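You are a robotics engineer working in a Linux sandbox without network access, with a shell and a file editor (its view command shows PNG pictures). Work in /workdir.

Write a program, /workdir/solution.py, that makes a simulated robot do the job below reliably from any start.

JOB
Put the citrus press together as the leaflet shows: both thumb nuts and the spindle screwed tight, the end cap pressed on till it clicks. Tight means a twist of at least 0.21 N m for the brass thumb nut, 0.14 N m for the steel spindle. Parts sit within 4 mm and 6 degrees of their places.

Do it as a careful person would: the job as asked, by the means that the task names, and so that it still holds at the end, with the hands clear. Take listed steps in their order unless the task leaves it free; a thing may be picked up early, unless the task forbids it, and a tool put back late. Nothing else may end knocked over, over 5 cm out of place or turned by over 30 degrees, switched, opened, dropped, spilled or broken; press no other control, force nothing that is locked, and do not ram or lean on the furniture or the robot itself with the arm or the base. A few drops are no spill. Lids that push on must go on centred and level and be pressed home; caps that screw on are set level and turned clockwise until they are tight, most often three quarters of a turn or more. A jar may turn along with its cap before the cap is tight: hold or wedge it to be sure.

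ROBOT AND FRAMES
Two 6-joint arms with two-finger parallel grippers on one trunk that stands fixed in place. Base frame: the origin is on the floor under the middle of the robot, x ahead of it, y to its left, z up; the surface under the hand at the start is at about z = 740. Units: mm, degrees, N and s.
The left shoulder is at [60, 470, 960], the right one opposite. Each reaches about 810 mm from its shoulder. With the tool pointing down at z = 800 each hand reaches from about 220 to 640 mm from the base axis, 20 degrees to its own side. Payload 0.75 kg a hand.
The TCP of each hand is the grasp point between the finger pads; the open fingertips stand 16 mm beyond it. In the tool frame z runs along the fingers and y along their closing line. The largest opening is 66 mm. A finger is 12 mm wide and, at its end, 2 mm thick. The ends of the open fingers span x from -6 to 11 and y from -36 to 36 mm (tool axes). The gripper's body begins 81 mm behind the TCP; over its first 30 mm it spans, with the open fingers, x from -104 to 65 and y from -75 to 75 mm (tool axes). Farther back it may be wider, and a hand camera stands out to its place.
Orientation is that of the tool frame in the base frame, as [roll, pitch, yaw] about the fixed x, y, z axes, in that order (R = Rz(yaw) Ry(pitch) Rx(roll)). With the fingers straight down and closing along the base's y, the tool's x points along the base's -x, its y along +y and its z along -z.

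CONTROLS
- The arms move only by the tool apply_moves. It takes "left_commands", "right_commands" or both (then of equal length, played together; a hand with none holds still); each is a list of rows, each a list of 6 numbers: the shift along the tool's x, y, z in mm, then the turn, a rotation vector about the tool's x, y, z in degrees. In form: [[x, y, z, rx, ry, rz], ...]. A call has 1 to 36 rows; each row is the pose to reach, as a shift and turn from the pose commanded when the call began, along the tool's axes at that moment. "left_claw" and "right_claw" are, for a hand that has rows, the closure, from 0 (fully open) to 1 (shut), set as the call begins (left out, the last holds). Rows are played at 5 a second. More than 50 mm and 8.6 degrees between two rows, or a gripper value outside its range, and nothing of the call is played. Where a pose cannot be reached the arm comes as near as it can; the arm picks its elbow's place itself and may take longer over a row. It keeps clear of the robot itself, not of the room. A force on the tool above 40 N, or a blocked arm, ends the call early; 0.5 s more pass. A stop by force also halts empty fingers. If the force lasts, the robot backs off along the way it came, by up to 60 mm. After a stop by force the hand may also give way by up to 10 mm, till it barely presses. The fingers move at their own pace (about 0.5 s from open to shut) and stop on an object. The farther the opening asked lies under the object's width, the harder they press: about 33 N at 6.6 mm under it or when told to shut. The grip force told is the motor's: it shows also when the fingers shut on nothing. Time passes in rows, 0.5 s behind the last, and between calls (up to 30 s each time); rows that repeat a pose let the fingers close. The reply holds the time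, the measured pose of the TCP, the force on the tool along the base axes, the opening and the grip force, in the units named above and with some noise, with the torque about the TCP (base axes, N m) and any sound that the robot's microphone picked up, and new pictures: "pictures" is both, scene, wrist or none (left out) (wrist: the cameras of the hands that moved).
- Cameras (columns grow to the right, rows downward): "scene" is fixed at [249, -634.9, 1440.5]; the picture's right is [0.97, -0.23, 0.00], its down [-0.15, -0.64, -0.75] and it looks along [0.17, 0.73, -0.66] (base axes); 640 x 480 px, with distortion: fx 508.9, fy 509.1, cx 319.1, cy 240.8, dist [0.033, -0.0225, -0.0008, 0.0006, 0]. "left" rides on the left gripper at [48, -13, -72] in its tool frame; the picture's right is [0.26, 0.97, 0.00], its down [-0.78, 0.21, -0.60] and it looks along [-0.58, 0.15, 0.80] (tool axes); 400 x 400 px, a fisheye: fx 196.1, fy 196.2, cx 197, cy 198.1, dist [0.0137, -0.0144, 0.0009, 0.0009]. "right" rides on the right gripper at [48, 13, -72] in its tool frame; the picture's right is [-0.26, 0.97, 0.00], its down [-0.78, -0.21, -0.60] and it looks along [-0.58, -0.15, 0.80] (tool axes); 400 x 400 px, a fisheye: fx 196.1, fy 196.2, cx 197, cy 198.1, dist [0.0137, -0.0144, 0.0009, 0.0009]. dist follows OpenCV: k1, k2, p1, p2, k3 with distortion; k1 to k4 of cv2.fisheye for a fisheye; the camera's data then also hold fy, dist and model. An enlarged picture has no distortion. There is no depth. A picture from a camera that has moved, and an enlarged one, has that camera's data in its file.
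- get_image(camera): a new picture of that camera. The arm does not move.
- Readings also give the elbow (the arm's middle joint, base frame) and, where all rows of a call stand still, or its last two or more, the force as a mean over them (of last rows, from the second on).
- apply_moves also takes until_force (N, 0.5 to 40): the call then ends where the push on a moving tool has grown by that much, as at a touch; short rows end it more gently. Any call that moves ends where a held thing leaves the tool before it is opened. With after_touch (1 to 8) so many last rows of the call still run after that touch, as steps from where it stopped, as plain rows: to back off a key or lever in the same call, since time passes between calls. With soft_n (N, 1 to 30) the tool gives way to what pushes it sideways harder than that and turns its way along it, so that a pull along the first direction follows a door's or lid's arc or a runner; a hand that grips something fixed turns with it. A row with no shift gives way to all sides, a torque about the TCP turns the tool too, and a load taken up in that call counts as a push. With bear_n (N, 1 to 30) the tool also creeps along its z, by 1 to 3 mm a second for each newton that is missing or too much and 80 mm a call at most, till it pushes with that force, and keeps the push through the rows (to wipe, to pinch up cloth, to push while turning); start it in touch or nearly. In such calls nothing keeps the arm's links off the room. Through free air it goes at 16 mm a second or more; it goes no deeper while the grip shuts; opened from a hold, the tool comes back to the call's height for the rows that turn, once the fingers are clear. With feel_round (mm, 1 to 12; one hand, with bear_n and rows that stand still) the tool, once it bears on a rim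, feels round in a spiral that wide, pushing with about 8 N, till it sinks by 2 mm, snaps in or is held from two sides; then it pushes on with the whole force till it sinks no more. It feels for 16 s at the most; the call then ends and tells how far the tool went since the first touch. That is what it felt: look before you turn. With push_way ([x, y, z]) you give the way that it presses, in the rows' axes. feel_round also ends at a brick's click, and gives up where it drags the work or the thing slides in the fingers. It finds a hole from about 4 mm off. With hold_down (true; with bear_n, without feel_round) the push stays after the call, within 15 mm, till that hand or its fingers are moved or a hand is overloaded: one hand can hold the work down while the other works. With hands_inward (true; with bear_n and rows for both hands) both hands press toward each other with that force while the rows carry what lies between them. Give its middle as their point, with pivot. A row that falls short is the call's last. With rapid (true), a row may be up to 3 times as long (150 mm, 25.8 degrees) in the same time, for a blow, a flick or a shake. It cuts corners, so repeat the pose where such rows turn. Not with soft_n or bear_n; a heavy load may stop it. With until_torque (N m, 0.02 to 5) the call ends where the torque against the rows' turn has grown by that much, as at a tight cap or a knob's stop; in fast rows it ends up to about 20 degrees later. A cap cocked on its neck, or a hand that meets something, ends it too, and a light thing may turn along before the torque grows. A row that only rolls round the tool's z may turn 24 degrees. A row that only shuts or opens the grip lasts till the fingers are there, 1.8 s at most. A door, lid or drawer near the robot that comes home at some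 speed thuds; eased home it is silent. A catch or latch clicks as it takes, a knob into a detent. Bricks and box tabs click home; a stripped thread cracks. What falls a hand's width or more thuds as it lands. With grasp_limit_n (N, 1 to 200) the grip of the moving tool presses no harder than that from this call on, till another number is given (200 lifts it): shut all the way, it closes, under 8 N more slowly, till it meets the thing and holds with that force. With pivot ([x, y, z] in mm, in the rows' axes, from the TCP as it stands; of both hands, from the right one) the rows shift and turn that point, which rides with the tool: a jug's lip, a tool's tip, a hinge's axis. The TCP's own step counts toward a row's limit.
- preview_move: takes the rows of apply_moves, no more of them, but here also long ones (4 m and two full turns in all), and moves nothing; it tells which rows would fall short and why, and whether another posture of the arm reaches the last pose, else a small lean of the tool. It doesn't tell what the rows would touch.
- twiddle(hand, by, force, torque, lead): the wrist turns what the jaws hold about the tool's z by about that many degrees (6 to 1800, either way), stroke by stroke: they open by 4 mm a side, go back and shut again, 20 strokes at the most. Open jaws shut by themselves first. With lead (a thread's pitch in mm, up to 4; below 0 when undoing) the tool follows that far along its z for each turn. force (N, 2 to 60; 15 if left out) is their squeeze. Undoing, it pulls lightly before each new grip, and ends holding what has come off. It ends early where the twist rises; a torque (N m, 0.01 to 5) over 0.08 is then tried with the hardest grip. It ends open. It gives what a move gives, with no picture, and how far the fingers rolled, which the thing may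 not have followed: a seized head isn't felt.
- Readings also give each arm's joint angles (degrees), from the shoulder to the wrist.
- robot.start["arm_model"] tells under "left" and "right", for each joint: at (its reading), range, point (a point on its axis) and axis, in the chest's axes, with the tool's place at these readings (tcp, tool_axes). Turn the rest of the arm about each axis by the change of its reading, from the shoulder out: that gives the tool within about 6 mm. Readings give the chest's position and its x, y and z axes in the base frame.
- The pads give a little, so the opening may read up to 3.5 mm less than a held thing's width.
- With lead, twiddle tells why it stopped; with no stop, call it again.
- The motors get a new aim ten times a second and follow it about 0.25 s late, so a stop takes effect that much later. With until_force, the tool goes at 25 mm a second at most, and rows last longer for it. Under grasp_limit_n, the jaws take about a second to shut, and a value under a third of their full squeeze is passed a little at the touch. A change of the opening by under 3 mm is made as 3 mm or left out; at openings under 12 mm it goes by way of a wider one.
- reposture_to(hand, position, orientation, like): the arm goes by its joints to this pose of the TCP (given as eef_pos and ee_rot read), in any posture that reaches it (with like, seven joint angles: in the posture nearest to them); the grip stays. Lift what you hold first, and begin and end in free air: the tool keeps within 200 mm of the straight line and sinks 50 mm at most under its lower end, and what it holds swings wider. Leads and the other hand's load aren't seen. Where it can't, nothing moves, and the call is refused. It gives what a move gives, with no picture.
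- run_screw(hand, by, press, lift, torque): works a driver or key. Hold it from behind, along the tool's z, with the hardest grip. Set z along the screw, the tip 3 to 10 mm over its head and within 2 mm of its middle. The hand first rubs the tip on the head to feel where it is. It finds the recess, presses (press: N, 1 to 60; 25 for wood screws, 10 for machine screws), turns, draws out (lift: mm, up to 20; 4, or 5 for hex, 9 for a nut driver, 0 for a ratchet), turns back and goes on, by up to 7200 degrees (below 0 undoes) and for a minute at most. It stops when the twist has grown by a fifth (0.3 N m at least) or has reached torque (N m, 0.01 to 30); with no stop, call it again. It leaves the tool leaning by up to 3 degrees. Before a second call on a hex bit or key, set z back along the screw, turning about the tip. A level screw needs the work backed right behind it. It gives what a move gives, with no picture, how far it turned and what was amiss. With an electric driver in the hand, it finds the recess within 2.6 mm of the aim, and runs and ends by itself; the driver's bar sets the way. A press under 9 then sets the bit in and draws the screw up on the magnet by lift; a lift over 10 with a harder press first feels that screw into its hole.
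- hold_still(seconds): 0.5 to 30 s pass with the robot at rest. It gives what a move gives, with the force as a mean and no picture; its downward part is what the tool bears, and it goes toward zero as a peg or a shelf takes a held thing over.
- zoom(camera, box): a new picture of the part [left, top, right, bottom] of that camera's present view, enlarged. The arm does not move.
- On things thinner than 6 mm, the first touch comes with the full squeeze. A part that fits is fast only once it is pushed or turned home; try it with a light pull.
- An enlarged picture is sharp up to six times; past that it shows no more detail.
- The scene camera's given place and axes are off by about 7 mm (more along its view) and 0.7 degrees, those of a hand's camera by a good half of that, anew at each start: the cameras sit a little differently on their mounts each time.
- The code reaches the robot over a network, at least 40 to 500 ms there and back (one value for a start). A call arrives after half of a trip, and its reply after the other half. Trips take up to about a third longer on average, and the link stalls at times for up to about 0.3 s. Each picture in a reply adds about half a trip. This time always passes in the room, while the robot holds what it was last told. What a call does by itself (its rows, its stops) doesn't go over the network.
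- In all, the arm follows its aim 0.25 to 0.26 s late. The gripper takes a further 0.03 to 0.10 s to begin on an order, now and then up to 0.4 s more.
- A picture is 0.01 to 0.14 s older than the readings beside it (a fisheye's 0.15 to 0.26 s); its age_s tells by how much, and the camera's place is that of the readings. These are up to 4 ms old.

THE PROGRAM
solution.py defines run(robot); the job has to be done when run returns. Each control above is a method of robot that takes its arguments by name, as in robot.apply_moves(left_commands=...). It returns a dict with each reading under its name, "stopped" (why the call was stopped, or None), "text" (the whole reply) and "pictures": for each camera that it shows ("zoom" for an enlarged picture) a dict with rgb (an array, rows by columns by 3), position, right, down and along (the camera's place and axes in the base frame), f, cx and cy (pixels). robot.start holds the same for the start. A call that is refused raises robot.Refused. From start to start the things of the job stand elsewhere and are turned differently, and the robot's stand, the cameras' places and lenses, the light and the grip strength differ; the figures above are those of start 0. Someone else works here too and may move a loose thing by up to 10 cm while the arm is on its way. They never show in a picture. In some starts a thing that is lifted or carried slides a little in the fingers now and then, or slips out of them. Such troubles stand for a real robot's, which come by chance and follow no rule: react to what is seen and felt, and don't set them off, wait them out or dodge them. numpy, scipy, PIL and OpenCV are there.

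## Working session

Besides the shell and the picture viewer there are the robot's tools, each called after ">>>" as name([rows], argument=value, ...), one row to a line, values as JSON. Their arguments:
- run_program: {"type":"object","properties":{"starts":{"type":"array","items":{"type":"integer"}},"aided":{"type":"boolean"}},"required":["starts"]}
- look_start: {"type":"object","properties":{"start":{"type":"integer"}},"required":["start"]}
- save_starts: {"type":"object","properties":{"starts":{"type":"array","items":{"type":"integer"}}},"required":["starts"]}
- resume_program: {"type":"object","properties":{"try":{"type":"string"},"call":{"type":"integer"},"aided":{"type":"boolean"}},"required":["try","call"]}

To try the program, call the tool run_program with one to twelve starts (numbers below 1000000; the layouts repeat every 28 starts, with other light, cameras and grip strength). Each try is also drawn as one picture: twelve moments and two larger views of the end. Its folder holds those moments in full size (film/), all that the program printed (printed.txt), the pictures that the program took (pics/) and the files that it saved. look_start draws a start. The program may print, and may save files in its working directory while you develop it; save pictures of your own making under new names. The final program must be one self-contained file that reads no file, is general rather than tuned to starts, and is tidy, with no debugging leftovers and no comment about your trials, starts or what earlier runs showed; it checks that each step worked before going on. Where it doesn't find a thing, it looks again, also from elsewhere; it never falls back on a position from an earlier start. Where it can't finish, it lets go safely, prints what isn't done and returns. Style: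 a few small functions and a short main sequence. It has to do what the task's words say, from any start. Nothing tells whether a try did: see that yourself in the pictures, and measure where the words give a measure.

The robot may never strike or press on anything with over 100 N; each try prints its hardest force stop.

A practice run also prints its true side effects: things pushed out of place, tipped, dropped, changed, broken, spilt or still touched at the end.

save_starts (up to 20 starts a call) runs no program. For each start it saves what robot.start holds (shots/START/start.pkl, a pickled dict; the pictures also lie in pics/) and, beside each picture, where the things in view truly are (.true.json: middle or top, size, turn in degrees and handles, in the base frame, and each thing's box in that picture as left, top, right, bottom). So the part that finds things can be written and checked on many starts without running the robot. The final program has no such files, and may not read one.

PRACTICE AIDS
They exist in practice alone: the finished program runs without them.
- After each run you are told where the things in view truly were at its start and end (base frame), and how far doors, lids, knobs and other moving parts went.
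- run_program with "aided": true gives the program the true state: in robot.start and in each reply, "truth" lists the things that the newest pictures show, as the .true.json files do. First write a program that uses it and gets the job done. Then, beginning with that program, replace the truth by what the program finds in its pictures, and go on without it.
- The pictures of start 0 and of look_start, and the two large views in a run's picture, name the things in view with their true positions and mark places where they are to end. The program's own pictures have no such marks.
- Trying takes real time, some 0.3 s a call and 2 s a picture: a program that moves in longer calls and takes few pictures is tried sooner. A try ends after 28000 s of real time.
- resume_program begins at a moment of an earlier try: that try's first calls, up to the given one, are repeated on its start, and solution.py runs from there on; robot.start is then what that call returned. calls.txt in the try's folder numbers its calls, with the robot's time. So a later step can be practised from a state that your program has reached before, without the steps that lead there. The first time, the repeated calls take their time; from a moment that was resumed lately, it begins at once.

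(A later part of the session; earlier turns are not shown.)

>>> run_program(starts=[76,78,81,84,85,86,87,88,89,93,95,96])

```text
start 76: the program ran to its end; ended at 2332 s after 1590 calls; force stops 0; side effects: none; picture: runs/043_start76/film.png
truly, at the start (base frame, mm): press base middle [476.0, -6.0, 857.0], turned -93.0 degrees; black drip dish middle [611.0, 26.0, 747.0], turned 105.0 degrees; juice beaker middle [604.0, 116.0, 770.0], turned 169.0 degrees; wide red bracket middle [488.0, 180.0, 744.0], turned 101.0 degrees; juice cone middle [306.0, -134.0, 754.0], turned -92.0 degrees; brass pip sieve middle [318.0, -182.0, 748.0], turned 165.0 degrees; ribbed reamer middle [338.0, -265.0, 757.0], turned 33.0 degrees; black sleeve middle [645.0, -106.0, 782.0], turned -100.0 degrees; return spring middle [388.0, -56.0, 767.0], turned -66.0 degrees; black sleeve middle [596.0, -113.0, 782.0], turned 177.0 degrees; return spring middle [650.0, -391.0, 767.0], turned 8.0 degrees; domed press plate middle [623.0, 330.0, 751.0], turned -16.0 degrees; narrow red bridge middle [312.0, 243.0, 747.0], turned -99.0 degrees; black handwheel middle [304.0, -43.0, 746.0], turned 50.0 degrees; brass thumb nut middle [393.0, 179.0, 747.0], turned 106.0 degrees; brass thumb nut middle [361.0, 53.0, 747.0], turned 111.0 degrees
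truly, at the end (base frame, mm): press base middle [468.0, 196.0, 857.0], turned -90.0 degrees; black drip dish middle [467.0, 197.0, 761.0], turned 165.0 degrees; juice beaker middle [466.0, 197.0, 788.0], turned -118.0 degrees; wide red bracket middle [468.0, 197.0, 849.0], turned -90.0 degrees; juice cone middle [468.0, 197.0, 847.0], turned -2.0 degrees; brass pip sieve middle [467.0, 196.0, 863.0], turned -120.0 degrees; ribbed reamer middle [467.0, 196.0, 881.0], turned -13.0 degrees; black sleeve middle [469.0, 254.0, 802.0], turned -86.0 degrees; return spring middle [468.0, 137.0, 880.0], turned -37.0 degrees; black sleeve middle [468.0, 139.0, 802.0], turned -153.0 degrees; return spring middle [469.0, 254.0, 880.0], turned 114.0 degrees; domed press plate middle [468.0, 197.0, 919.0], turned -90.0 degrees; narrow red bridge middle [469.0, 196.0, 954.0], turned -90.0 degrees; black handwheel middle [468.0, 196.0, 983.0], turned 64.0 degrees; brass thumb nut middle [468.0, 254.0, 968.0], turned 97.0 degrees; brass thumb nut middle [468.0, 138.0, 968.0], turned 86.0 degrees
Trouble: the end cap does not sit in its place
The press is put together.

start 78: the program ran to its end; ended at 2692 s after 1547 calls; force stops 0; side effects: none; picture: runs/043_start78/film.png
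truly, at the start (base frame, mm): press base middle [533.0, 117.0, 857.0], turned -169.0 degrees; black drip dish middle [355.0, 142.0, 747.0], turned 62.0 degrees; juice beaker middle [693.0, 358.0, 770.0], turned 175.0 degrees; wide red bracket middle [546.0, 354.0, 744.0], turned -128.0 degrees; juice cone middle [355.0, -120.0, 754.0], turned -177.0 degrees; brass pip sieve middle [291.0, -71.0, 748.0], turned -134.0 degrees; ribbed reamer middle [341.0, -193.0, 757.0], turned 112.0 degrees; black sleeve middle [643.0, -59.0, 782.0], turned 175.0 degrees; return spring middle [331.0, -263.0, 767.0], turned -27.0 degrees; black sleeve middle [715.0, -169.0, 782.0], turned 17.0 degrees; return spring middle [280.0, -262.0, 767.0], turned -103.0 degrees; domed press plate middle [381.0, 350.0, 751.0], turned -99.0 degrees; narrow red bridge middle [310.0, 320.0, 747.0], turned -90.0 degrees; black handwheel middle [297.0, 36.0, 746.0], turned 131.0 degrees; brass thumb nut middle [370.0, 225.0, 747.0], turned -143.0 degrees; brass thumb nut middle [473.0, -21.0, 747.0], turned -70.0 degrees
truly, at the end (base frame, mm): press base middle [428.0, 124.0, 857.0], turned -139.0 degrees; black drip dish middle [429.0, 125.0, 761.0], turned 107.0 degrees; juice beaker middle [427.0, 126.0, 788.0], turned 167.0 degrees; wide red bracket middle [429.0, 125.0, 849.0], turned -139.0 degrees; juice cone middle [428.0, 125.0, 847.0], turned 134.0 degrees; brass pip sieve middle [429.0, 124.0, 863.0], turned 176.0 degrees; ribbed reamer middle [428.0, 124.0, 881.0], turned 109.0 degrees; black sleeve middle [473.0, 162.0, 802.0], turned -115.0 degrees; return spring middle [473.0, 162.0, 880.0], turned 103.0 degrees; black sleeve middle [385.0, 86.0, 802.0], turned 75.0 degrees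; return spring middle [385.0, 86.0, 880.0], turned -137.0 degrees; domed press plate middle [428.0, 123.0, 919.0], turned 41.0 degrees; narrow red bridge middle [429.0, 124.0, 954.0], turned 41.0 degrees; black handwheel middle [429.0, 124.0, 983.0], turned 142.0 degrees; brass thumb nut middle [385.0, 86.0, 968.0], turned 101.0 degrees; brass thumb nut middle [472.0, 162.0, 968.0], turned -82.0 degrees
Trouble: the press plate is not where it was
The press is put together.

start 81: the program ran to its end; ended at 2554 s after 1629 calls; force stops 0; side effects: none; picture: runs/043_start81/film.png
truly, at the start (base frame, mm): press base middle [478.0, -35.0, 857.0], turned -94.0 degrees; black drip dish middle [614.0, 312.0, 747.0], turned 149.0 degrees; juice beaker middle [607.0, 163.0, 770.0], turned -168.0 degrees; wide red bracket middle [506.0, 188.0, 744.0], turned -98.0 degrees; juice cone middle [647.0, -312.0, 754.0], turned 24.0 degrees; brass pip sieve middle [344.0, -279.0, 748.0], turned -88.0 degrees; ribbed reamer middle [269.0, -278.0, 757.0], turned 6.0 degrees; black sleeve middle [321.0, -346.0, 782.0], turned -141.0 degrees; return spring middle [342.0, -47.0, 767.0], turned 59.0 degrees; black sleeve middle [417.0, -151.0, 782.0], turned 96.0 degrees; return spring middle [595.0, -119.0, 767.0], turned 79.0 degrees; domed press plate middle [387.0, 269.0, 751.0], turned -88.0 degrees; narrow red bridge middle [319.0, 64.0, 747.0], turned 59.0 degrees; black handwheel middle [333.0, -188.0, 746.0], turned -42.0 degrees; brass thumb nut middle [286.0, 272.0, 747.0], turned -112.0 degrees; brass thumb nut middle [587.0, -38.0, 747.0], turned 46.0 degrees
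truly, at the end (base frame, mm): press base middle [391.0, 94.0, 857.0], turned -138.0 degrees; black drip dish middle [392.0, 94.0, 761.0], turned 85.0 degrees; juice beaker middle [392.0, 93.0, 788.0], turned -150.0 degrees; wide red bracket middle [391.0, 94.0, 849.0], turned -138.0 degrees; juice cone middle [393.0, 93.0, 847.0], turned 36.0 degrees; brass pip sieve middle [393.0, 93.0, 863.0], turned 145.0 degrees; ribbed reamer middle [393.0, 92.0, 881.0], turned -28.0 degrees; black sleeve middle [348.0, 55.0, 802.0], turned 9.0 degrees; return spring middle [434.0, 132.0, 880.0], turned 57.0 degrees; black sleeve middle [434.0, 133.0, 802.0], turned 79.0 degrees; return spring middle [348.0, 55.0, 880.0], turned 125.0 degrees; domed press plate middle [391.0, 95.0, 919.0], turned -138.0 degrees; narrow red bridge middle [390.0, 94.0, 954.0], turned 43.0 degrees; black handwheel middle [391.0, 94.0, 983.0], turned -66.0 degrees; brass thumb nut middle [434.0, 133.0, 968.0], turned 163.0 degrees; brass thumb nut middle [348.0, 55.0, 968.0], turned 47.0 degrees
The press is put together.

start 84: the program ran to its end; ended at 2886 s after 2024 calls; force stops 1, the hardest at 40 N; side effects: none; picture: runs/043_start84/film.png
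truly, at the start (base frame, mm): press base middle [474.0, 55.0, 857.0], turned 87.0 degrees; black drip dish middle [666.0, 385.0, 747.0], turned -69.0 degrees; juice beaker middle [646.0, 293.0, 770.0], turned -106.0 degrees; wide red bracket middle [471.0, 260.0, 744.0], turned 88.0 degrees; juice cone middle [591.0, 131.0, 754.0], turned 58.0 degrees; brass pip sieve middle [345.0, -97.0, 748.0], turned 73.0 degrees; ribbed reamer middle [305.0, -258.0, 757.0], turned -51.0 degrees; black sleeve middle [286.0, -198.0, 782.0], turned 165.0 degrees; return spring middle [327.0, -161.0, 767.0], turned 99.0 degrees; black sleeve middle [606.0, 43.0, 782.0], turned 102.0 degrees; return spring middle [315.0, -34.0, 767.0], turned 41.0 degrees; domed press plate middle [386.0, 337.0, 751.0], turned -90.0 degrees; narrow red bridge middle [313.0, 379.0, 747.0], turned 101.0 degrees; black handwheel middle [346.0, 37.0, 746.0], turned -61.0 degrees; brass thumb nut middle [621.0, 106.0, 747.0], turned 21.0 degrees; brass thumb nut middle [376.0, 173.0, 747.0], turned -86.0 degrees
truly, at the end (base frame, mm): press base middle [385.0, 83.0, 857.0], turned 32.0 degrees; black drip dish middle [386.0, 83.0, 761.0], turned 79.0 degrees; juice beaker middle [387.0, 82.0, 788.0], turned -165.0 degrees; wide red bracket middle [386.0, 84.0, 849.0], turned 32.0 degrees; juice cone middle [386.0, 84.0, 847.0], turned 45.0 degrees; brass pip sieve middle [386.0, 84.0, 863.0], turned 45.0 degrees; ribbed reamer middle [386.0, 85.0, 881.0], turned -51.0 degrees; black sleeve middle [336.0, 53.0, 802.0], turned 122.0 degrees; return spring middle [434.0, 115.0, 880.0], turned 130.0 degrees; black sleeve middle [435.0, 113.0, 802.0], turned 60.0 degrees; return spring middle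 [336.0, 53.0, 880.0], turned -78.0 degrees; domed press plate middle [385.0, 83.0, 919.0], turned 32.0 degrees; narrow red bridge middle [385.0, 83.0, 954.0], turned -148.0 degrees; black handwheel middle [385.0, 83.0, 983.0], turned -29.0 degrees; brass thumb nut middle [434.0, 114.0, 968.0], turned 5.0 degrees; brass thumb nut middle [336.0, 53.0, 968.0], turned -97.0 degrees
Trouble: stopped in row 4 (left hand): the held thing left the tool; the commanded pose is now the measured one
Trouble: the drip dish is not where it was
Trouble: stopped in row 1 (left hand): the force on the tool passed its limit at 40 N (the readings are from after the stop); the commanded pose is now the measured one
Trouble: the spindle cannot be got to its place
Trouble: the spindle cannot be got to its place
Trouble: the spindle cannot be got to its place
The press is put together.

start 85: the program ran to its end; ended at 1905 s after 1314 calls; force stops 0; side effects: none; picture: runs/043_start85/film.png
truly, at the start (base frame, mm): press base middle [449.0, 124.0, 857.0], turned -87.0 degrees; black drip dish middle [628.0, 314.0, 747.0], turned -85.0 degrees; juice beaker middle [708.0, 296.0, 770.0], turned 82.0 degrees; wide red bracket middle [539.0, 309.0, 744.0], turned -92.0 degrees; juice cone middle [352.0, -39.0, 754.0], turned -156.0 degrees; brass pip sieve middle [295.0, -163.0, 748.0], turned -110.0 degrees; ribbed reamer middle [314.0, -246.0, 757.0], turned -56.0 degrees; black sleeve middle [643.0, -131.0, 782.0], turned 98.0 degrees; return spring middle [519.0, -287.0, 767.0], turned 11.0 degrees; black sleeve middle [548.0, -28.0, 782.0], turned 60.0 degrees; return spring middle [385.0, -222.0, 767.0], turned 22.0 degrees; domed press plate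 middle [380.0, 322.0, 751.0], turned -88.0 degrees; narrow red bridge middle [299.0, 342.0, 747.0], turned -78.0 degrees; black handwheel middle [336.0, 193.0, 746.0], turned 79.0 degrees; brass thumb nut middle [357.0, 115.0, 747.0], turned 83.0 degrees; brass thumb nut middle [546.0, 162.0, 747.0], turned 58.0 degrees
truly, at the end (base frame, mm): press base middle [412.0, 121.0, 857.0], turned -109.0 degrees; black drip dish middle [412.0, 120.0, 761.0], turned -124.0 degrees; juice beaker middle [411.0, 120.0, 788.0], turned 93.0 degrees; wide red bracket middle [412.0, 120.0, 849.0], turned 71.0 degrees; juice cone middle [414.0, 120.0, 847.0], turned -176.0 degrees; brass pip sieve middle [413.0, 121.0, 863.0], turned -54.0 degrees; ribbed reamer middle [414.0, 121.0, 881.0], turned -90.0 degrees; black sleeve middle [394.0, 66.0, 802.0], turned 109.0 degrees; return spring middle [394.0, 66.0, 880.0], turned -23.0 degrees; return spring middle [431.0, 176.0, 880.0], turned 49.0 degrees; domed press plate middle [413.0, 122.0, 919.0], turned -109.0 degrees; narrow red bridge middle [412.0, 120.0, 954.0], turned -109.0 degrees; black handwheel middle [412.0, 120.0, 983.0], turned 75.0 degrees; brass thumb nut middle [430.0, 176.0, 968.0], turned 52.0 degrees; brass thumb nut middle [393.0, 66.0, 968.0], turned 67.0 degrees; steel spindle middle [412.0, 120.0, 967.0], turned -111.0 degrees
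The press is put together.

start 86: the program ran to its end; ended at 3468 s after 1968 calls; force stops 0; side effects: none; picture: runs/043_start86/film.png
truly, at the start (base frame, mm): press base middle [533.0, 0.0, 857.0], turned -169.0 degrees; black drip dish middle [728.0, 284.0, 747.0], turned 173.0 degrees; juice beaker middle [652.0, 179.0, 770.0], turned -5.0 degrees; wide red bracket middle [493.0, 217.0, 744.0], turned -80.0 degrees; juice cone middle [376.0, -14.0, 754.0], turned -81.0 degrees; brass pip sieve middle [325.0, -184.0, 748.0], turned 62.0 degrees; ribbed reamer middle [352.0, -364.0, 757.0], turned 63.0 degrees; black sleeve middle [629.0, -230.0, 782.0], turned 5.0 degrees; return spring middle [286.0, -314.0, 767.0], turned -70.0 degrees; black sleeve middle [336.0, -268.0, 782.0], turned -72.0 degrees; return spring middle [391.0, -172.0, 767.0], turned 2.0 degrees; domed press plate middle [388.0, 186.0, 751.0], turned -83.0 degrees; narrow red bridge middle [289.0, 225.0, 747.0], turned -70.0 degrees; black handwheel middle [430.0, -116.0, 746.0], turned 169.0 degrees; brass thumb nut middle [294.0, 7.0, 747.0], turned 26.0 degrees; brass thumb nut middle [287.0, -84.0, 747.0], turned -54.0 degrees
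truly, at the end (base frame, mm): press base middle [463.0, 184.0, 857.0], turned -143.0 degrees; black drip dish middle [462.0, 184.0, 761.0], turned 145.0 degrees; juice beaker middle [463.0, 185.0, 788.0], turned 43.0 degrees; wide red bracket middle [462.0, 184.0, 849.0], turned 37.0 degrees; juice cone middle [463.0, 184.0, 847.0], turned -135.0 degrees; brass pip sieve middle [463.0, 183.0, 863.0], turned 83.0 degrees; ribbed reamer middle [464.0, 182.0, 881.0], turned 176.0 degrees; black sleeve middle [510.0, 219.0, 802.0], turned 56.0 degrees; return spring middle [509.0, 218.0, 880.0], turned -64.0 degrees; black sleeve middle [417.0, 149.0, 802.0], turned -80.0 degrees; return spring middle [417.0, 150.0, 880.0], turned 70.0 degrees; domed press plate middle [463.0, 184.0, 919.0], turned 37.0 degrees; narrow red bridge middle [464.0, 184.0, 954.0], turned 37.0 degrees; black handwheel middle [464.0, 183.0, 983.0], turned -140.0 degrees; brass thumb nut middle [416.0, 149.0, 968.0], turned 41.0 degrees; brass thumb nut middle [509.0, 219.0, 968.0], turned -14.0 degrees
Trouble: the bracket is not where it was
Trouble: the beaker does not sit in its place
Trouble: the beaker cannot be got to its place
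Trouble: the beaker cannot be got to its place
Trouble: the end cap does not sit in its place
The press is put together.

start 87: the program ran to its end; ended at 2818 s after 1948 calls; force stops 0; side effects: none; picture: runs/043_start87/film.png
truly, at the start (base frame, mm): press base middle [599.0, 124.0, 857.0], turned -161.0 degrees; black drip dish middle [655.0, 445.0, 747.0], turned -11.0 degrees; juice beaker middle [745.0, 404.0, 770.0], turned 118.0 degrees; wide red bracket middle [530.0, 370.0, 744.0], turned -90.0 degrees; juice cone middle [325.0, -68.0, 755.0], turned 119.0 degrees; brass pip sieve middle [367.0, -88.0, 748.0], turned -107.0 degrees; ribbed reamer middle [328.0, -203.0, 757.0], turned -19.0 degrees; black sleeve middle [382.0, 65.0, 782.0], turned -179.0 degrees; return spring middle [446.0, 87.0, 767.0], turned 122.0 degrees; black sleeve middle [415.0, -229.0, 782.0], turned -162.0 degrees; return spring middle [640.0, 12.0, 767.0], turned 116.0 degrees; domed press plate middle [439.0, 348.0, 751.0], turned -83.0 degrees; narrow red bridge middle [345.0, 309.0, 747.0], turned -89.0 degrees; black handwheel middle [438.0, 205.0, 746.0], turned 40.0 degrees; brass thumb nut middle [712.0, 258.0, 747.0], turned -66.0 degrees; brass thumb nut middle [604.0, 329.0, 747.0], turned -162.0 degrees
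truly, at the end (base frame, mm): press base middle [387.0, 104.0, 857.0], turned -160.0 degrees; black drip dish middle [388.0, 104.0, 761.0], turned -54.0 degrees; juice beaker middle [389.0, 105.0, 788.0], turned 62.0 degrees; wide red bracket middle [388.0, 103.0, 849.0], turned -160.0 degrees; juice cone middle [388.0, 104.0, 847.0], turned 94.0 degrees; brass pip sieve middle [388.0, 104.0, 863.0], turned -147.0 degrees; ribbed reamer middle [388.0, 104.0, 881.0], turned -17.0 degrees; black sleeve middle [333.0, 83.0, 802.0], turned -127.0 degrees; return spring middle [333.0, 85.0, 880.0], turned 79.0 degrees; black sleeve middle [442.0, 124.0, 802.0], turned -111.0 degrees; return spring middle [443.0, 123.0, 880.0], turned 150.0 degrees; domed press plate middle [387.0, 104.0, 919.0], turned 20.0 degrees; narrow red bridge middle [387.0, 103.0, 954.0], turned 20.0 degrees; black handwheel middle [387.0, 103.0, 983.0], turned 119.0 degrees; brass thumb nut middle [442.0, 123.0, 968.0], turned -105.0 degrees; brass thumb nut middle [333.0, 84.0, 968.0], turned 133.0 degrees
Trouble: the spring cannot be got to its place
Trouble: stopped in row 9 (left hand): the held thing left the tool; the commanded pose is now the measured one
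Trouble: the spindle was not found
Trouble: the spindle was not found
Trouble: the spindle was not found
The press is put together.

start 88: the program ran to its end; ended at 2870 s after 1675 calls; force stops 0; side effects: none; picture: runs/043_start88/film.png
truly, at the start (base frame, mm): press base middle [566.0, -72.0, 857.0], turned 9.0 degrees; black drip dish middle [691.0, 281.0, 747.0], turned 47.0 degrees; juice beaker middle [600.0, 151.0, 770.0], turned -92.0 degrees; wide red bracket middle [480.0, 220.0, 744.0], turned -90.0 degrees; juice cone middle [313.0, -208.0, 770.0], turned 54.0 degrees; brass pip sieve middle [292.0, -205.0, 748.0], turned -79.0 degrees; ribbed reamer middle [428.0, -110.0, 757.0], turned 167.0 degrees; black sleeve middle [663.0, -320.0, 782.0], turned 53.0 degrees; return spring middle [546.0, 23.0, 767.0], turned -27.0 degrees; black sleeve middle [639.0, -215.0, 782.0], turned -134.0 degrees; return spring middle [275.0, -378.0, 767.0], turned -138.0 degrees; domed press plate middle [388.0, 236.0, 751.0], turned -101.0 degrees; narrow red bridge middle [294.0, 256.0, 747.0], turned 75.0 degrees; black handwheel middle [354.0, 56.0, 746.0], turned 1.0 degrees; brass thumb nut middle [384.0, -17.0, 747.0], turned -144.0 degrees; brass thumb nut middle [438.0, 94.0, 747.0], turned 83.0 degrees
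truly, at the end (base frame, mm): press base middle [446.0, 192.0, 857.0], turned -79.0 degrees; black drip dish middle [446.0, 192.0, 761.0], turned 85.0 degrees; juice beaker middle [446.0, 192.0, 788.0], turned -67.0 degrees; wide red bracket middle [445.0, 193.0, 849.0], turned 101.0 degrees; juice cone middle [446.0, 192.0, 847.0], turned -16.0 degrees; brass pip sieve middle [446.0, 192.0, 863.0], turned -101.0 degrees; ribbed reamer middle [447.0, 192.0, 881.0], turned -123.0 degrees; black sleeve middle [457.0, 136.0, 802.0], turned 95.0 degrees; return spring middle [435.0, 249.0, 880.0], turned -35.0 degrees; black sleeve middle [435.0, 249.0, 802.0], turned -36.0 degrees; return spring middle [456.0, 135.0, 880.0], turned 179.0 degrees; domed press plate middle [446.0, 193.0, 919.0], turned -79.0 degrees; narrow red bridge middle [445.0, 193.0, 954.0], turned 101.0 degrees; black handwheel middle [445.0, 193.0, 983.0], turned 26.0 degrees; brass thumb nut middle [456.0, 135.0, 968.0], turned -142.0 degrees; brass thumb nut middle [435.0, 249.0, 968.0], turned 159.0 degrees
Trouble: stopped in row 12 (left hand): the held thing left the tool; the commanded pose is now the measured one
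Trouble: stopped in row 6 (left hand): the held thing left the tool; the commanded pose is now the measured one
The press is put together.

start 89: the program ran to its end; ended at 969 s after 994 calls; force stops 0; side effects: cp dish on the floor; picture: runs/043_start89/film.png
truly, at the start (base frame, mm): press base middle [483.0, -44.0, 857.0], turned -87.0 degrees; black drip dish middle [612.0, 225.0, 747.0], turned -18.0 degrees; juice beaker middle [595.0, -20.0, 770.0], turned 14.0 degrees; wide red bracket middle [522.0, 145.0, 744.0], turned 97.0 degrees; juice cone middle [608.0, -125.0, 754.0], turned -61.0 degrees; brass pip sieve middle [353.0, -89.0, 748.0], turned 94.0 degrees; ribbed reamer middle [289.0, -262.0, 757.0], turned -54.0 degrees; black sleeve middle [358.0, -402.0, 782.0], turned -31.0 degrees; return spring middle [343.0, -322.0, 767.0], turned -109.0 degrees; black sleeve middle [689.0, -133.0, 782.0], turned -149.0 degrees; return spring middle [366.0, -168.0, 767.0], turned 3.0 degrees; domed press plate middle [394.0, 192.0, 751.0], turned -90.0 degrees; narrow red bridge middle [274.0, 137.0, 747.0], turned 93.0 degrees; black handwheel middle [303.0, 0.0, 746.0], turned -68.0 degrees; brass thumb nut middle [647.0, 80.0, 747.0], turned 108.0 degrees; brass thumb nut middle [381.0, 29.0, 747.0], turned 6.0 degrees
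truly, at the end (base frame, mm): press base middle [413.0, 122.0, 857.0], turned -100.0 degrees; black drip dish middle [391.0, 394.0, 7.0], turned -69.0 degrees; juice beaker middle [595.0, -20.0, 770.0], turned 14.0 degrees; wide red bracket middle [332.0, 300.0, 744.0], turned -165.0 degrees; juice cone middle [608.0, -125.0, 754.0], turned -61.0 degrees; brass pip sieve middle [353.0, -89.0, 748.0], turned 94.0 degrees; ribbed reamer middle [289.0, -262.0, 757.0], turned -54.0 degrees; return spring middle [343.0, -322.0, 767.0], turned -109.0 degrees; black sleeve middle [689.0, -133.0, 782.0], turned -149.0 degrees; return spring middle [366.0, -168.0, 767.0], turned 3.0 degrees; domed press plate middle [584.0, 332.0, 751.0], turned -14.0 degrees; narrow red bridge middle [274.0, 137.0, 747.0], turned 93.0 degrees; black handwheel middle [303.0, 0.0, 746.0], turned -68.0 degrees; brass thumb nut middle [647.0, 80.0, 747.0], turned 108.0 degrees; brass thumb nut middle [527.0, 256.0, 747.0], turned 20.0 degrees; red end cap middle [412.0, 335.0, 748.0], turned -18.0 degrees
Trouble: the drip dish is not where it was
Trouble: stopped in row 19 (left hand): the held thing left the tool; the commanded pose is now the measured one
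Trouble: the drip dish was not found
Trouble: the drip dish was not found
Trouble: the drip dish was not found
Trouble: the drip dish was not found
Trouble: the drip dish was not found
Trouble: the drip dish was not found
Trouble: the drip dish was not found
Given up (too many tries). Not done: drip dish, beaker, sleeve, sleeve, bracket, juice cone, pip sieve, reamer, spring, spring, press plate, bridge, thumb nut, thumb nut, spindle, handwheel, end cap

start 93: the program ran to its end; ended at 3063 s after 1810 calls; force stops 1, the hardest at 40 N; side effects: none; picture: runs/043_start93/film.png
truly, at the start (base frame, mm): press base middle [489.0, -74.0, 857.0], turned -89.0 degrees; black drip dish middle [652.0, 108.0, 747.0], turned -76.0 degrees; juice beaker middle [622.0, 19.0, 770.0], turned 154.0 degrees; wide red bracket middle [506.0, 128.0, 744.0], turned -81.0 degrees; juice cone middle [334.0, -84.0, 754.0], turned -163.0 degrees; brass pip sieve middle [351.0, -324.0, 748.0], turned -97.0 degrees; ribbed reamer middle [310.0, -404.0, 757.0], turned 89.0 degrees; black sleeve middle [625.0, -173.0, 782.0], turned 48.0 degrees; return spring middle [645.0, -97.0, 767.0], turned -70.0 degrees; black sleeve middle [294.0, -216.0, 782.0], turned -81.0 degrees; return spring middle [344.0, -241.0, 767.0], turned 89.0 degrees; domed press plate middle [377.0, 162.0, 751.0], turned -75.0 degrees; narrow red bridge middle [282.0, 111.0, 747.0], turned 98.0 degrees; black handwheel middle [255.0, -110.0, 746.0], turned 34.0 degrees; brass thumb nut middle [360.0, -177.0, 747.0], turned -30.0 degrees; brass thumb nut middle [352.0, -10.0, 747.0], turned -102.0 degrees
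truly, at the end (base frame, mm): press base middle [384.0, 122.0, 857.0], turned -91.0 degrees; black drip dish middle [384.0, 120.0, 761.0], turned -47.0 degrees; juice beaker middle [383.0, 120.0, 788.0], turned -147.0 degrees; wide red bracket middle [384.0, 121.0, 849.0], turned 89.0 degrees; juice cone middle [385.0, 120.0, 847.0], turned -44.0 degrees; brass pip sieve middle [384.0, 120.0, 863.0], turned -39.0 degrees; black sleeve middle [386.0, 179.0, 802.0], turned 17.0 degrees; black sleeve middle [383.0, 64.0, 802.0], turned -128.0 degrees; return spring middle [384.0, 63.0, 880.0], turned 147.0 degrees; domed press plate middle [384.0, 121.0, 919.0], turned 89.0 degrees; narrow red bridge middle [384.0, 121.0, 954.0], turned 89.0 degrees; black handwheel middle [384.0, 121.0, 983.0], turned 150.0 degrees; brass thumb nut middle [385.0, 179.0, 968.0], turned -39.0 degrees; brass thumb nut middle [383.0, 64.0, 968.0], turned -172.0 degrees; steel spindle middle [384.0, 121.0, 967.0], turned 135.0 degrees; red end cap middle [384.0, 121.0, 998.0], turned 116.0 degrees
Trouble: stopped in row 1 (left hand): the force on the tool passed its limit at 40 N (the readings are from after the stop); the commanded pose is now the measured one
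Trouble: the juice cone is not where it was
The press is put together.

start 95: the program ran to its end; ended at 2398 s after 1502 calls; force stops 0; side effects: none; picture: runs/043_start95/film.png
truly, at the start (base frame, mm): press base middle [608.0, -78.0, 857.0], turned -92.0 degrees; black drip dish middle [443.0, 51.0, 747.0], turned -37.0 degrees; juice beaker middle [483.0, -68.0, 770.0], turned 132.0 degrees; wide red bracket middle [554.0, 216.0, 744.0], turned -126.0 degrees; juice cone middle [368.0, -412.0, 754.0], turned -131.0 degrees; brass pip sieve middle [366.0, -239.0, 748.0], turned -161.0 degrees; ribbed reamer middle [367.0, -309.0, 757.0], turned -4.0 degrees; black sleeve middle [338.0, -134.0, 782.0], turned 125.0 degrees; return spring middle [432.0, -308.0, 767.0], turned -150.0 degrees; black sleeve middle [628.0, -278.0, 787.0], turned 160.0 degrees; return spring middle [432.0, -206.0, 767.0], turned 150.0 degrees; domed press plate middle [423.0, 189.0, 751.0], turned -87.0 degrees; narrow red bridge middle [358.0, 168.0, 747.0], turned -91.0 degrees; black handwheel middle [400.0, -449.0, 746.0], turned -74.0 degrees; brass thumb nut middle [560.0, 71.0, 747.0], turned -19.0 degrees; brass thumb nut middle [445.0, -149.0, 747.0], turned -28.0 degrees
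truly, at the end (base frame, mm): press base middle [370.0, 138.0, 857.0], turned -35.0 degrees; black drip dish middle [370.0, 137.0, 761.0], turned -141.0 degrees; juice beaker middle [369.0, 137.0, 788.0], turned 142.0 degrees; wide red bracket middle [371.0, 138.0, 849.0], turned -35.0 degrees; juice cone middle [371.0, 138.0, 847.0], turned -48.0 degrees; brass pip sieve middle [370.0, 138.0, 863.0], turned -107.0 degrees; ribbed reamer middle [370.0, 137.0, 881.0], turned 51.0 degrees; black sleeve middle [418.0, 104.0, 802.0], turned -178.0 degrees; return spring middle [417.0, 104.0, 880.0], turned -103.0 degrees; black sleeve middle [322.0, 171.0, 802.0], turned -144.0 degrees; return spring middle [322.0, 170.0, 880.0], turned -147.0 degrees; domed press plate middle [369.0, 138.0, 919.0], turned -35.0 degrees; narrow red bridge middle [370.0, 137.0, 954.0], turned -35.0 degrees; black handwheel middle [369.0, 137.0, 983.0], turned -47.0 degrees; brass thumb nut middle [417.0, 104.0, 968.0], turned -64.0 degrees; brass thumb nut middle [322.0, 171.0, 968.0], turned -39.0 degrees
The press is put together.

start 96: the program ran to its end; ended at 2766 s after 1701 calls; force stops 0; side effects: none; picture: runs/043_start96/film.png
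truly, at the start (base frame, mm): press base middle [452.0, 31.0, 857.0], turned -96.0 degrees; black drip dish middle [585.0, 213.0, 747.0], turned 48.0 degrees; juice beaker middle [339.0, 128.0, 770.0], turned 101.0 degrees; wide red bracket middle [489.0, 296.0, 744.0], turned -85.0 degrees; juice cone middle [322.0, -352.0, 754.0], turned 69.0 degrees; brass pip sieve middle [270.0, -139.0, 748.0], turned -1.0 degrees; ribbed reamer middle [271.0, -274.0, 757.0], turned 68.0 degrees; black sleeve middle [546.0, 15.0, 782.0], turned -164.0 degrees; return spring middle [325.0, -110.0, 767.0], turned -93.0 degrees; black sleeve middle [600.0, -230.0, 782.0], turned -5.0 degrees; return spring middle [376.0, -91.0, 767.0], turned 111.0 degrees; domed press plate middle [353.0, 264.0, 751.0], turned -90.0 degrees; narrow red bridge middle [272.0, 199.0, 747.0], turned -92.0 degrees; black handwheel middle [307.0, 40.0, 746.0], turned -45.0 degrees; brass thumb nut middle [336.0, -42.0, 747.0], turned 164.0 degrees; brass thumb nut middle [485.0, 166.0, 747.0], turned 10.0 degrees
truly, at the end (base frame, mm): press base middle [383.0, 93.0, 857.0], turned -143.0 degrees; black drip dish middle [383.0, 92.0, 761.0], turned -7.0 degrees; juice beaker middle [383.0, 92.0, 788.0], turned 57.0 degrees; wide red bracket middle [384.0, 93.0, 849.0], turned 37.0 degrees; juice cone middle [382.0, 93.0, 847.0], turned -21.0 degrees; brass pip sieve middle [381.0, 93.0, 863.0], turned -165.0 degrees; ribbed reamer middle [381.0, 94.0, 881.0], turned -114.0 degrees; black sleeve middle [430.0, 127.0, 802.0], turned 173.0 degrees; return spring middle [430.0, 126.0, 880.0], turned -87.0 degrees; black sleeve middle [337.0, 58.0, 802.0], turned -15.0 degrees; return spring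 middle [336.0, 58.0, 880.0], turned 88.0 degrees; domed press plate middle [384.0, 92.0, 919.0], turned 37.0 degrees; narrow red bridge middle [383.0, 92.0, 954.0], turned 37.0 degrees; black handwheel middle [383.0, 92.0, 983.0], turned -14.0 degrees; brass thumb nut middle [430.0, 127.0, 968.0], turned 101.0 degrees; brass thumb nut middle [337.0, 58.0, 968.0], turned -23.0 degrees
Trouble: the spring does not go in
The press is put together.
```

```bash
cd /workdir; cat /tmp/dA.txt /tmp/dB.txt | grep -v " OK " | cut -c1-200; cat /tmp/dA.txt /tmp/dB.txt | wc -l; ls runs/043_start89 runs/043_start89/film; head -5 runs/043_start89/calls.txt | cut -c1-250; grep -n -i "left the tool\|force on" runs/043_start{84,89,93}/calls.txt | cut -c1-250
```

```text
48
runs/043_start89:
calls.txt
film
film.png
pics
printed.txt
solution.py

runs/043_start89/film:
00_0s.png
01_32s.png
02_72s.png
03_96s.png
04_157s.png
05_221s.png
06_282s.png
07_401s.png
08_504s.png
09_640s.png
10_890s.png
11_969s.png
1 1.6 s apply_moves
2 2.9 s apply_moves
3 6.7 s apply_moves
4 7.5 s reposture_to
5 10.3 s apply_moves
```

View /workdir/runs/043_start89/film.png

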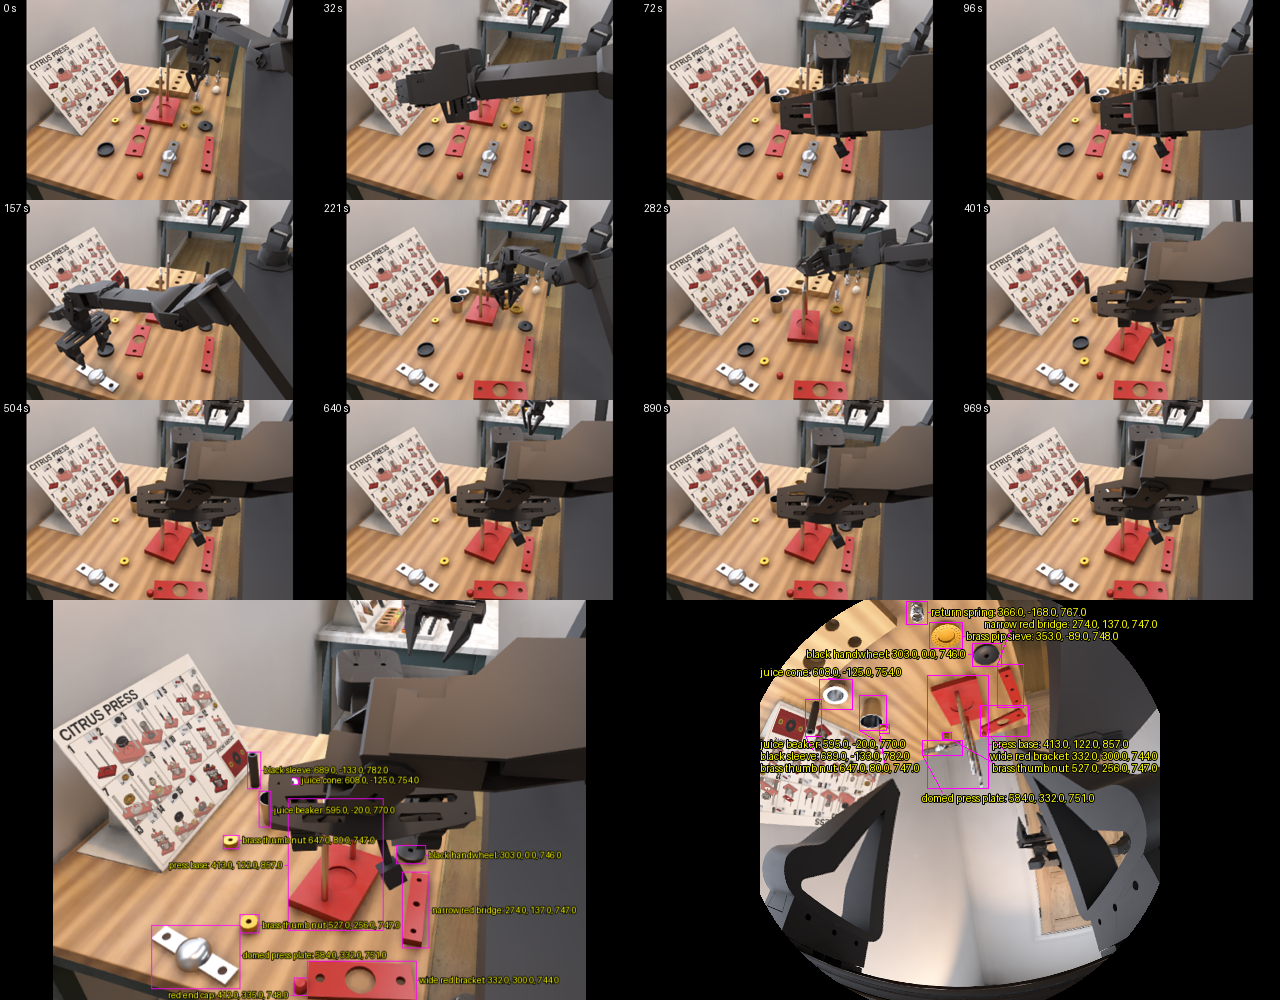

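```bash
cd /workdir; cmp solution.py /tmp/final_043.py && echo same; wc -l solution.py; ls runs | tail -14; ls runs/043_start76
```

```text
same
2338 solution.py
042_start82
042_start83
043_start76
043_start78
043_start81
043_start84
043_start85
043_start86
043_start87
043_start88
043_start89
043_start93
043_start95
043_start96
calls.txt
film
film.png
pics
printed.txt
solution.py
```

View /workdir/runs/043_start76/film.png

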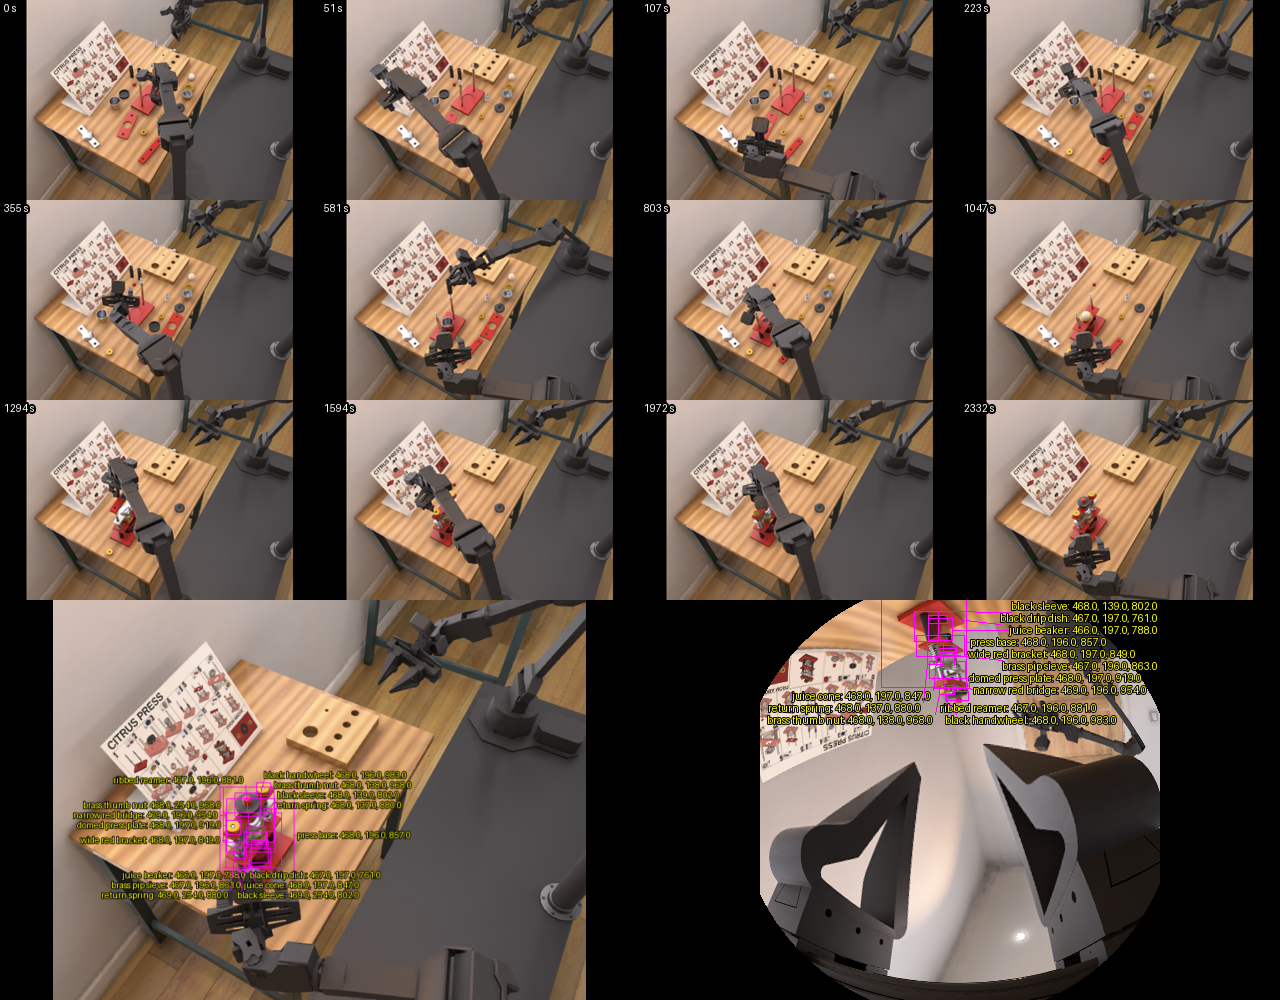

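View /workdir/runs/043_start86/film.png

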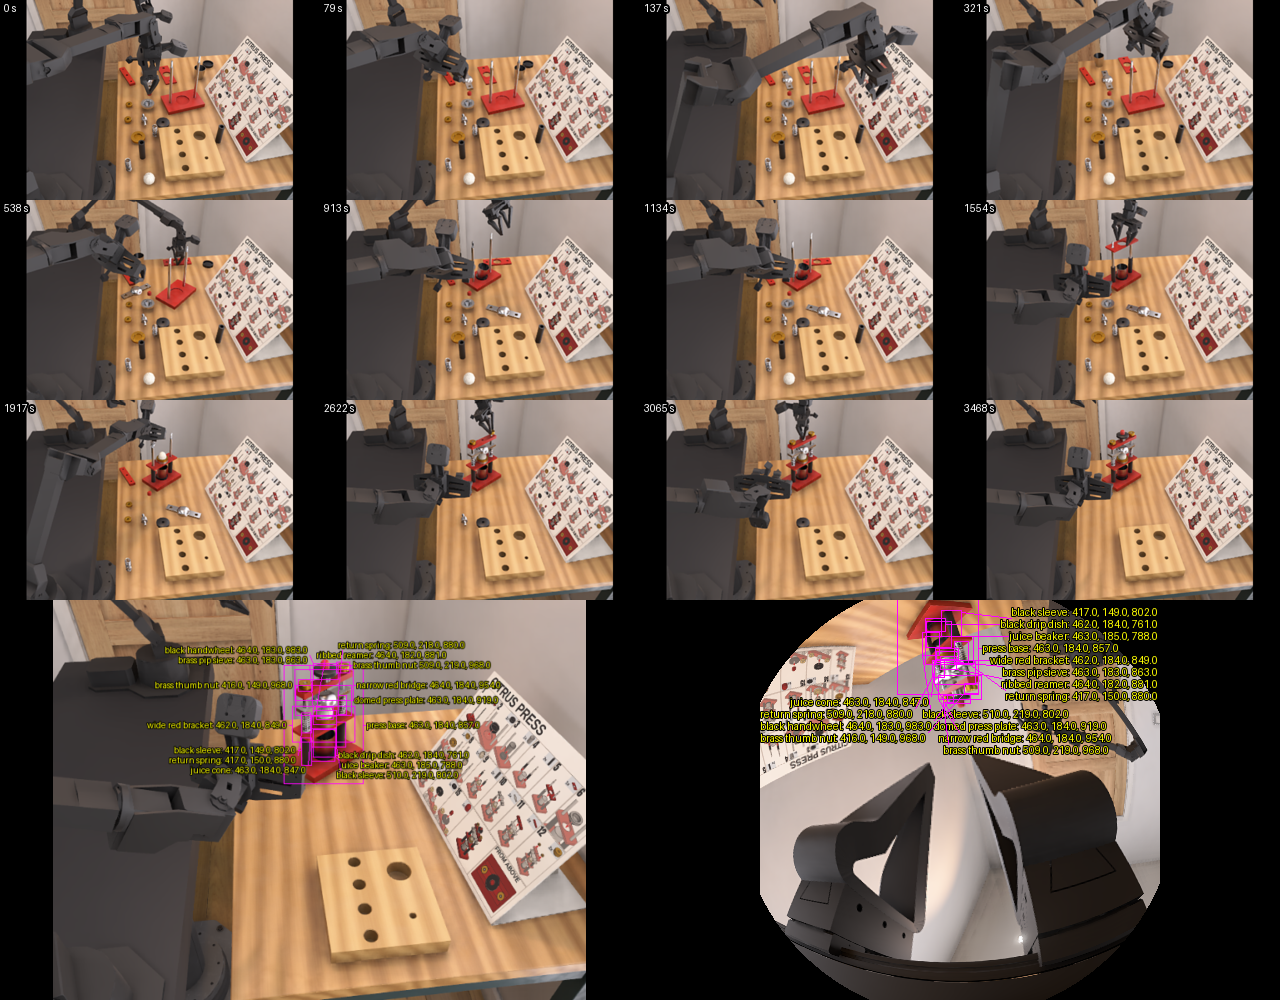

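```bash
cd /workdir; for s in 76 78 81 84 85 86 87 88 89 93 95 96; do echo "== $s"; cat runs/043_start$s/printed.txt | cut -c1-200 | tail -25; done
```

```text
== 76
Trouble: the end cap does not sit in its place
The press is put together.
== 78
Trouble: the press plate is not where it was
The press is put together.
== 81
The press is put together.
== 84
Trouble: stopped in row 4 (left hand): the held thing left the tool; the commanded pose is now the measured one
Trouble: the drip dish is not where it was
Trouble: stopped in row 1 (left hand): the force on the tool passed its limit at 40 N (the readings are from after the stop); the commanded pose is now the measured one
Trouble: the spindle cannot be got to its place
Trouble: the spindle cannot be got to its place
Trouble: the spindle cannot be got to its place
The press is put together.
== 85
The press is put together.
== 86
Trouble: the bracket is not where it was
Trouble: the beaker does not sit in its place
Trouble: the beaker cannot be got to its place
Trouble: the beaker cannot be got to its place
Trouble: the end cap does not sit in its place
The press is put together.
== 87
Trouble: the spring cannot be got to its place
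Trouble: stopped in row 9 (left hand): the held thing left the tool; the commanded pose is now the measured one
Trouble: the spindle was not found
Trouble: the spindle was not found
Trouble: the spindle was not found
The press is put together.
== 88
Trouble: stopped in row 12 (left hand): the held thing left the tool; the commanded pose is now the measured one
Trouble: stopped in row 6 (left hand): the held thing left the tool; the commanded pose is now the measured one
The press is put together.
== 89
Trouble: the drip dish is not where it was
Trouble: stopped in row 19 (left hand): the held thing left the tool; the commanded pose is now the measured one
Trouble: the drip dish was not found
Trouble: the drip dish was not found
Trouble: the drip dish was not found
Trouble: the drip dish was not found
Trouble: the drip dish was not found
Trouble: the drip dish was not found
Trouble: the drip dish was not found
Given up (too many tries). Not done: drip dish, beaker, sleeve, sleeve, bracket, juice cone, pip sieve, reamer, spring, spring, press plate, bridge, thumb nut, thumb nut, spindle, handwheel, end cap
== 93
Trouble: stopped in row 1 (left hand): the force on the tool passed its limit at 40 N (the readings are from after the stop); the commanded pose is now the measured one
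Trouble: the juice cone is not where it was
The press is put together.
== 95
The press is put together.
== 96
Trouble: the spring does not go in
The press is put together.
```

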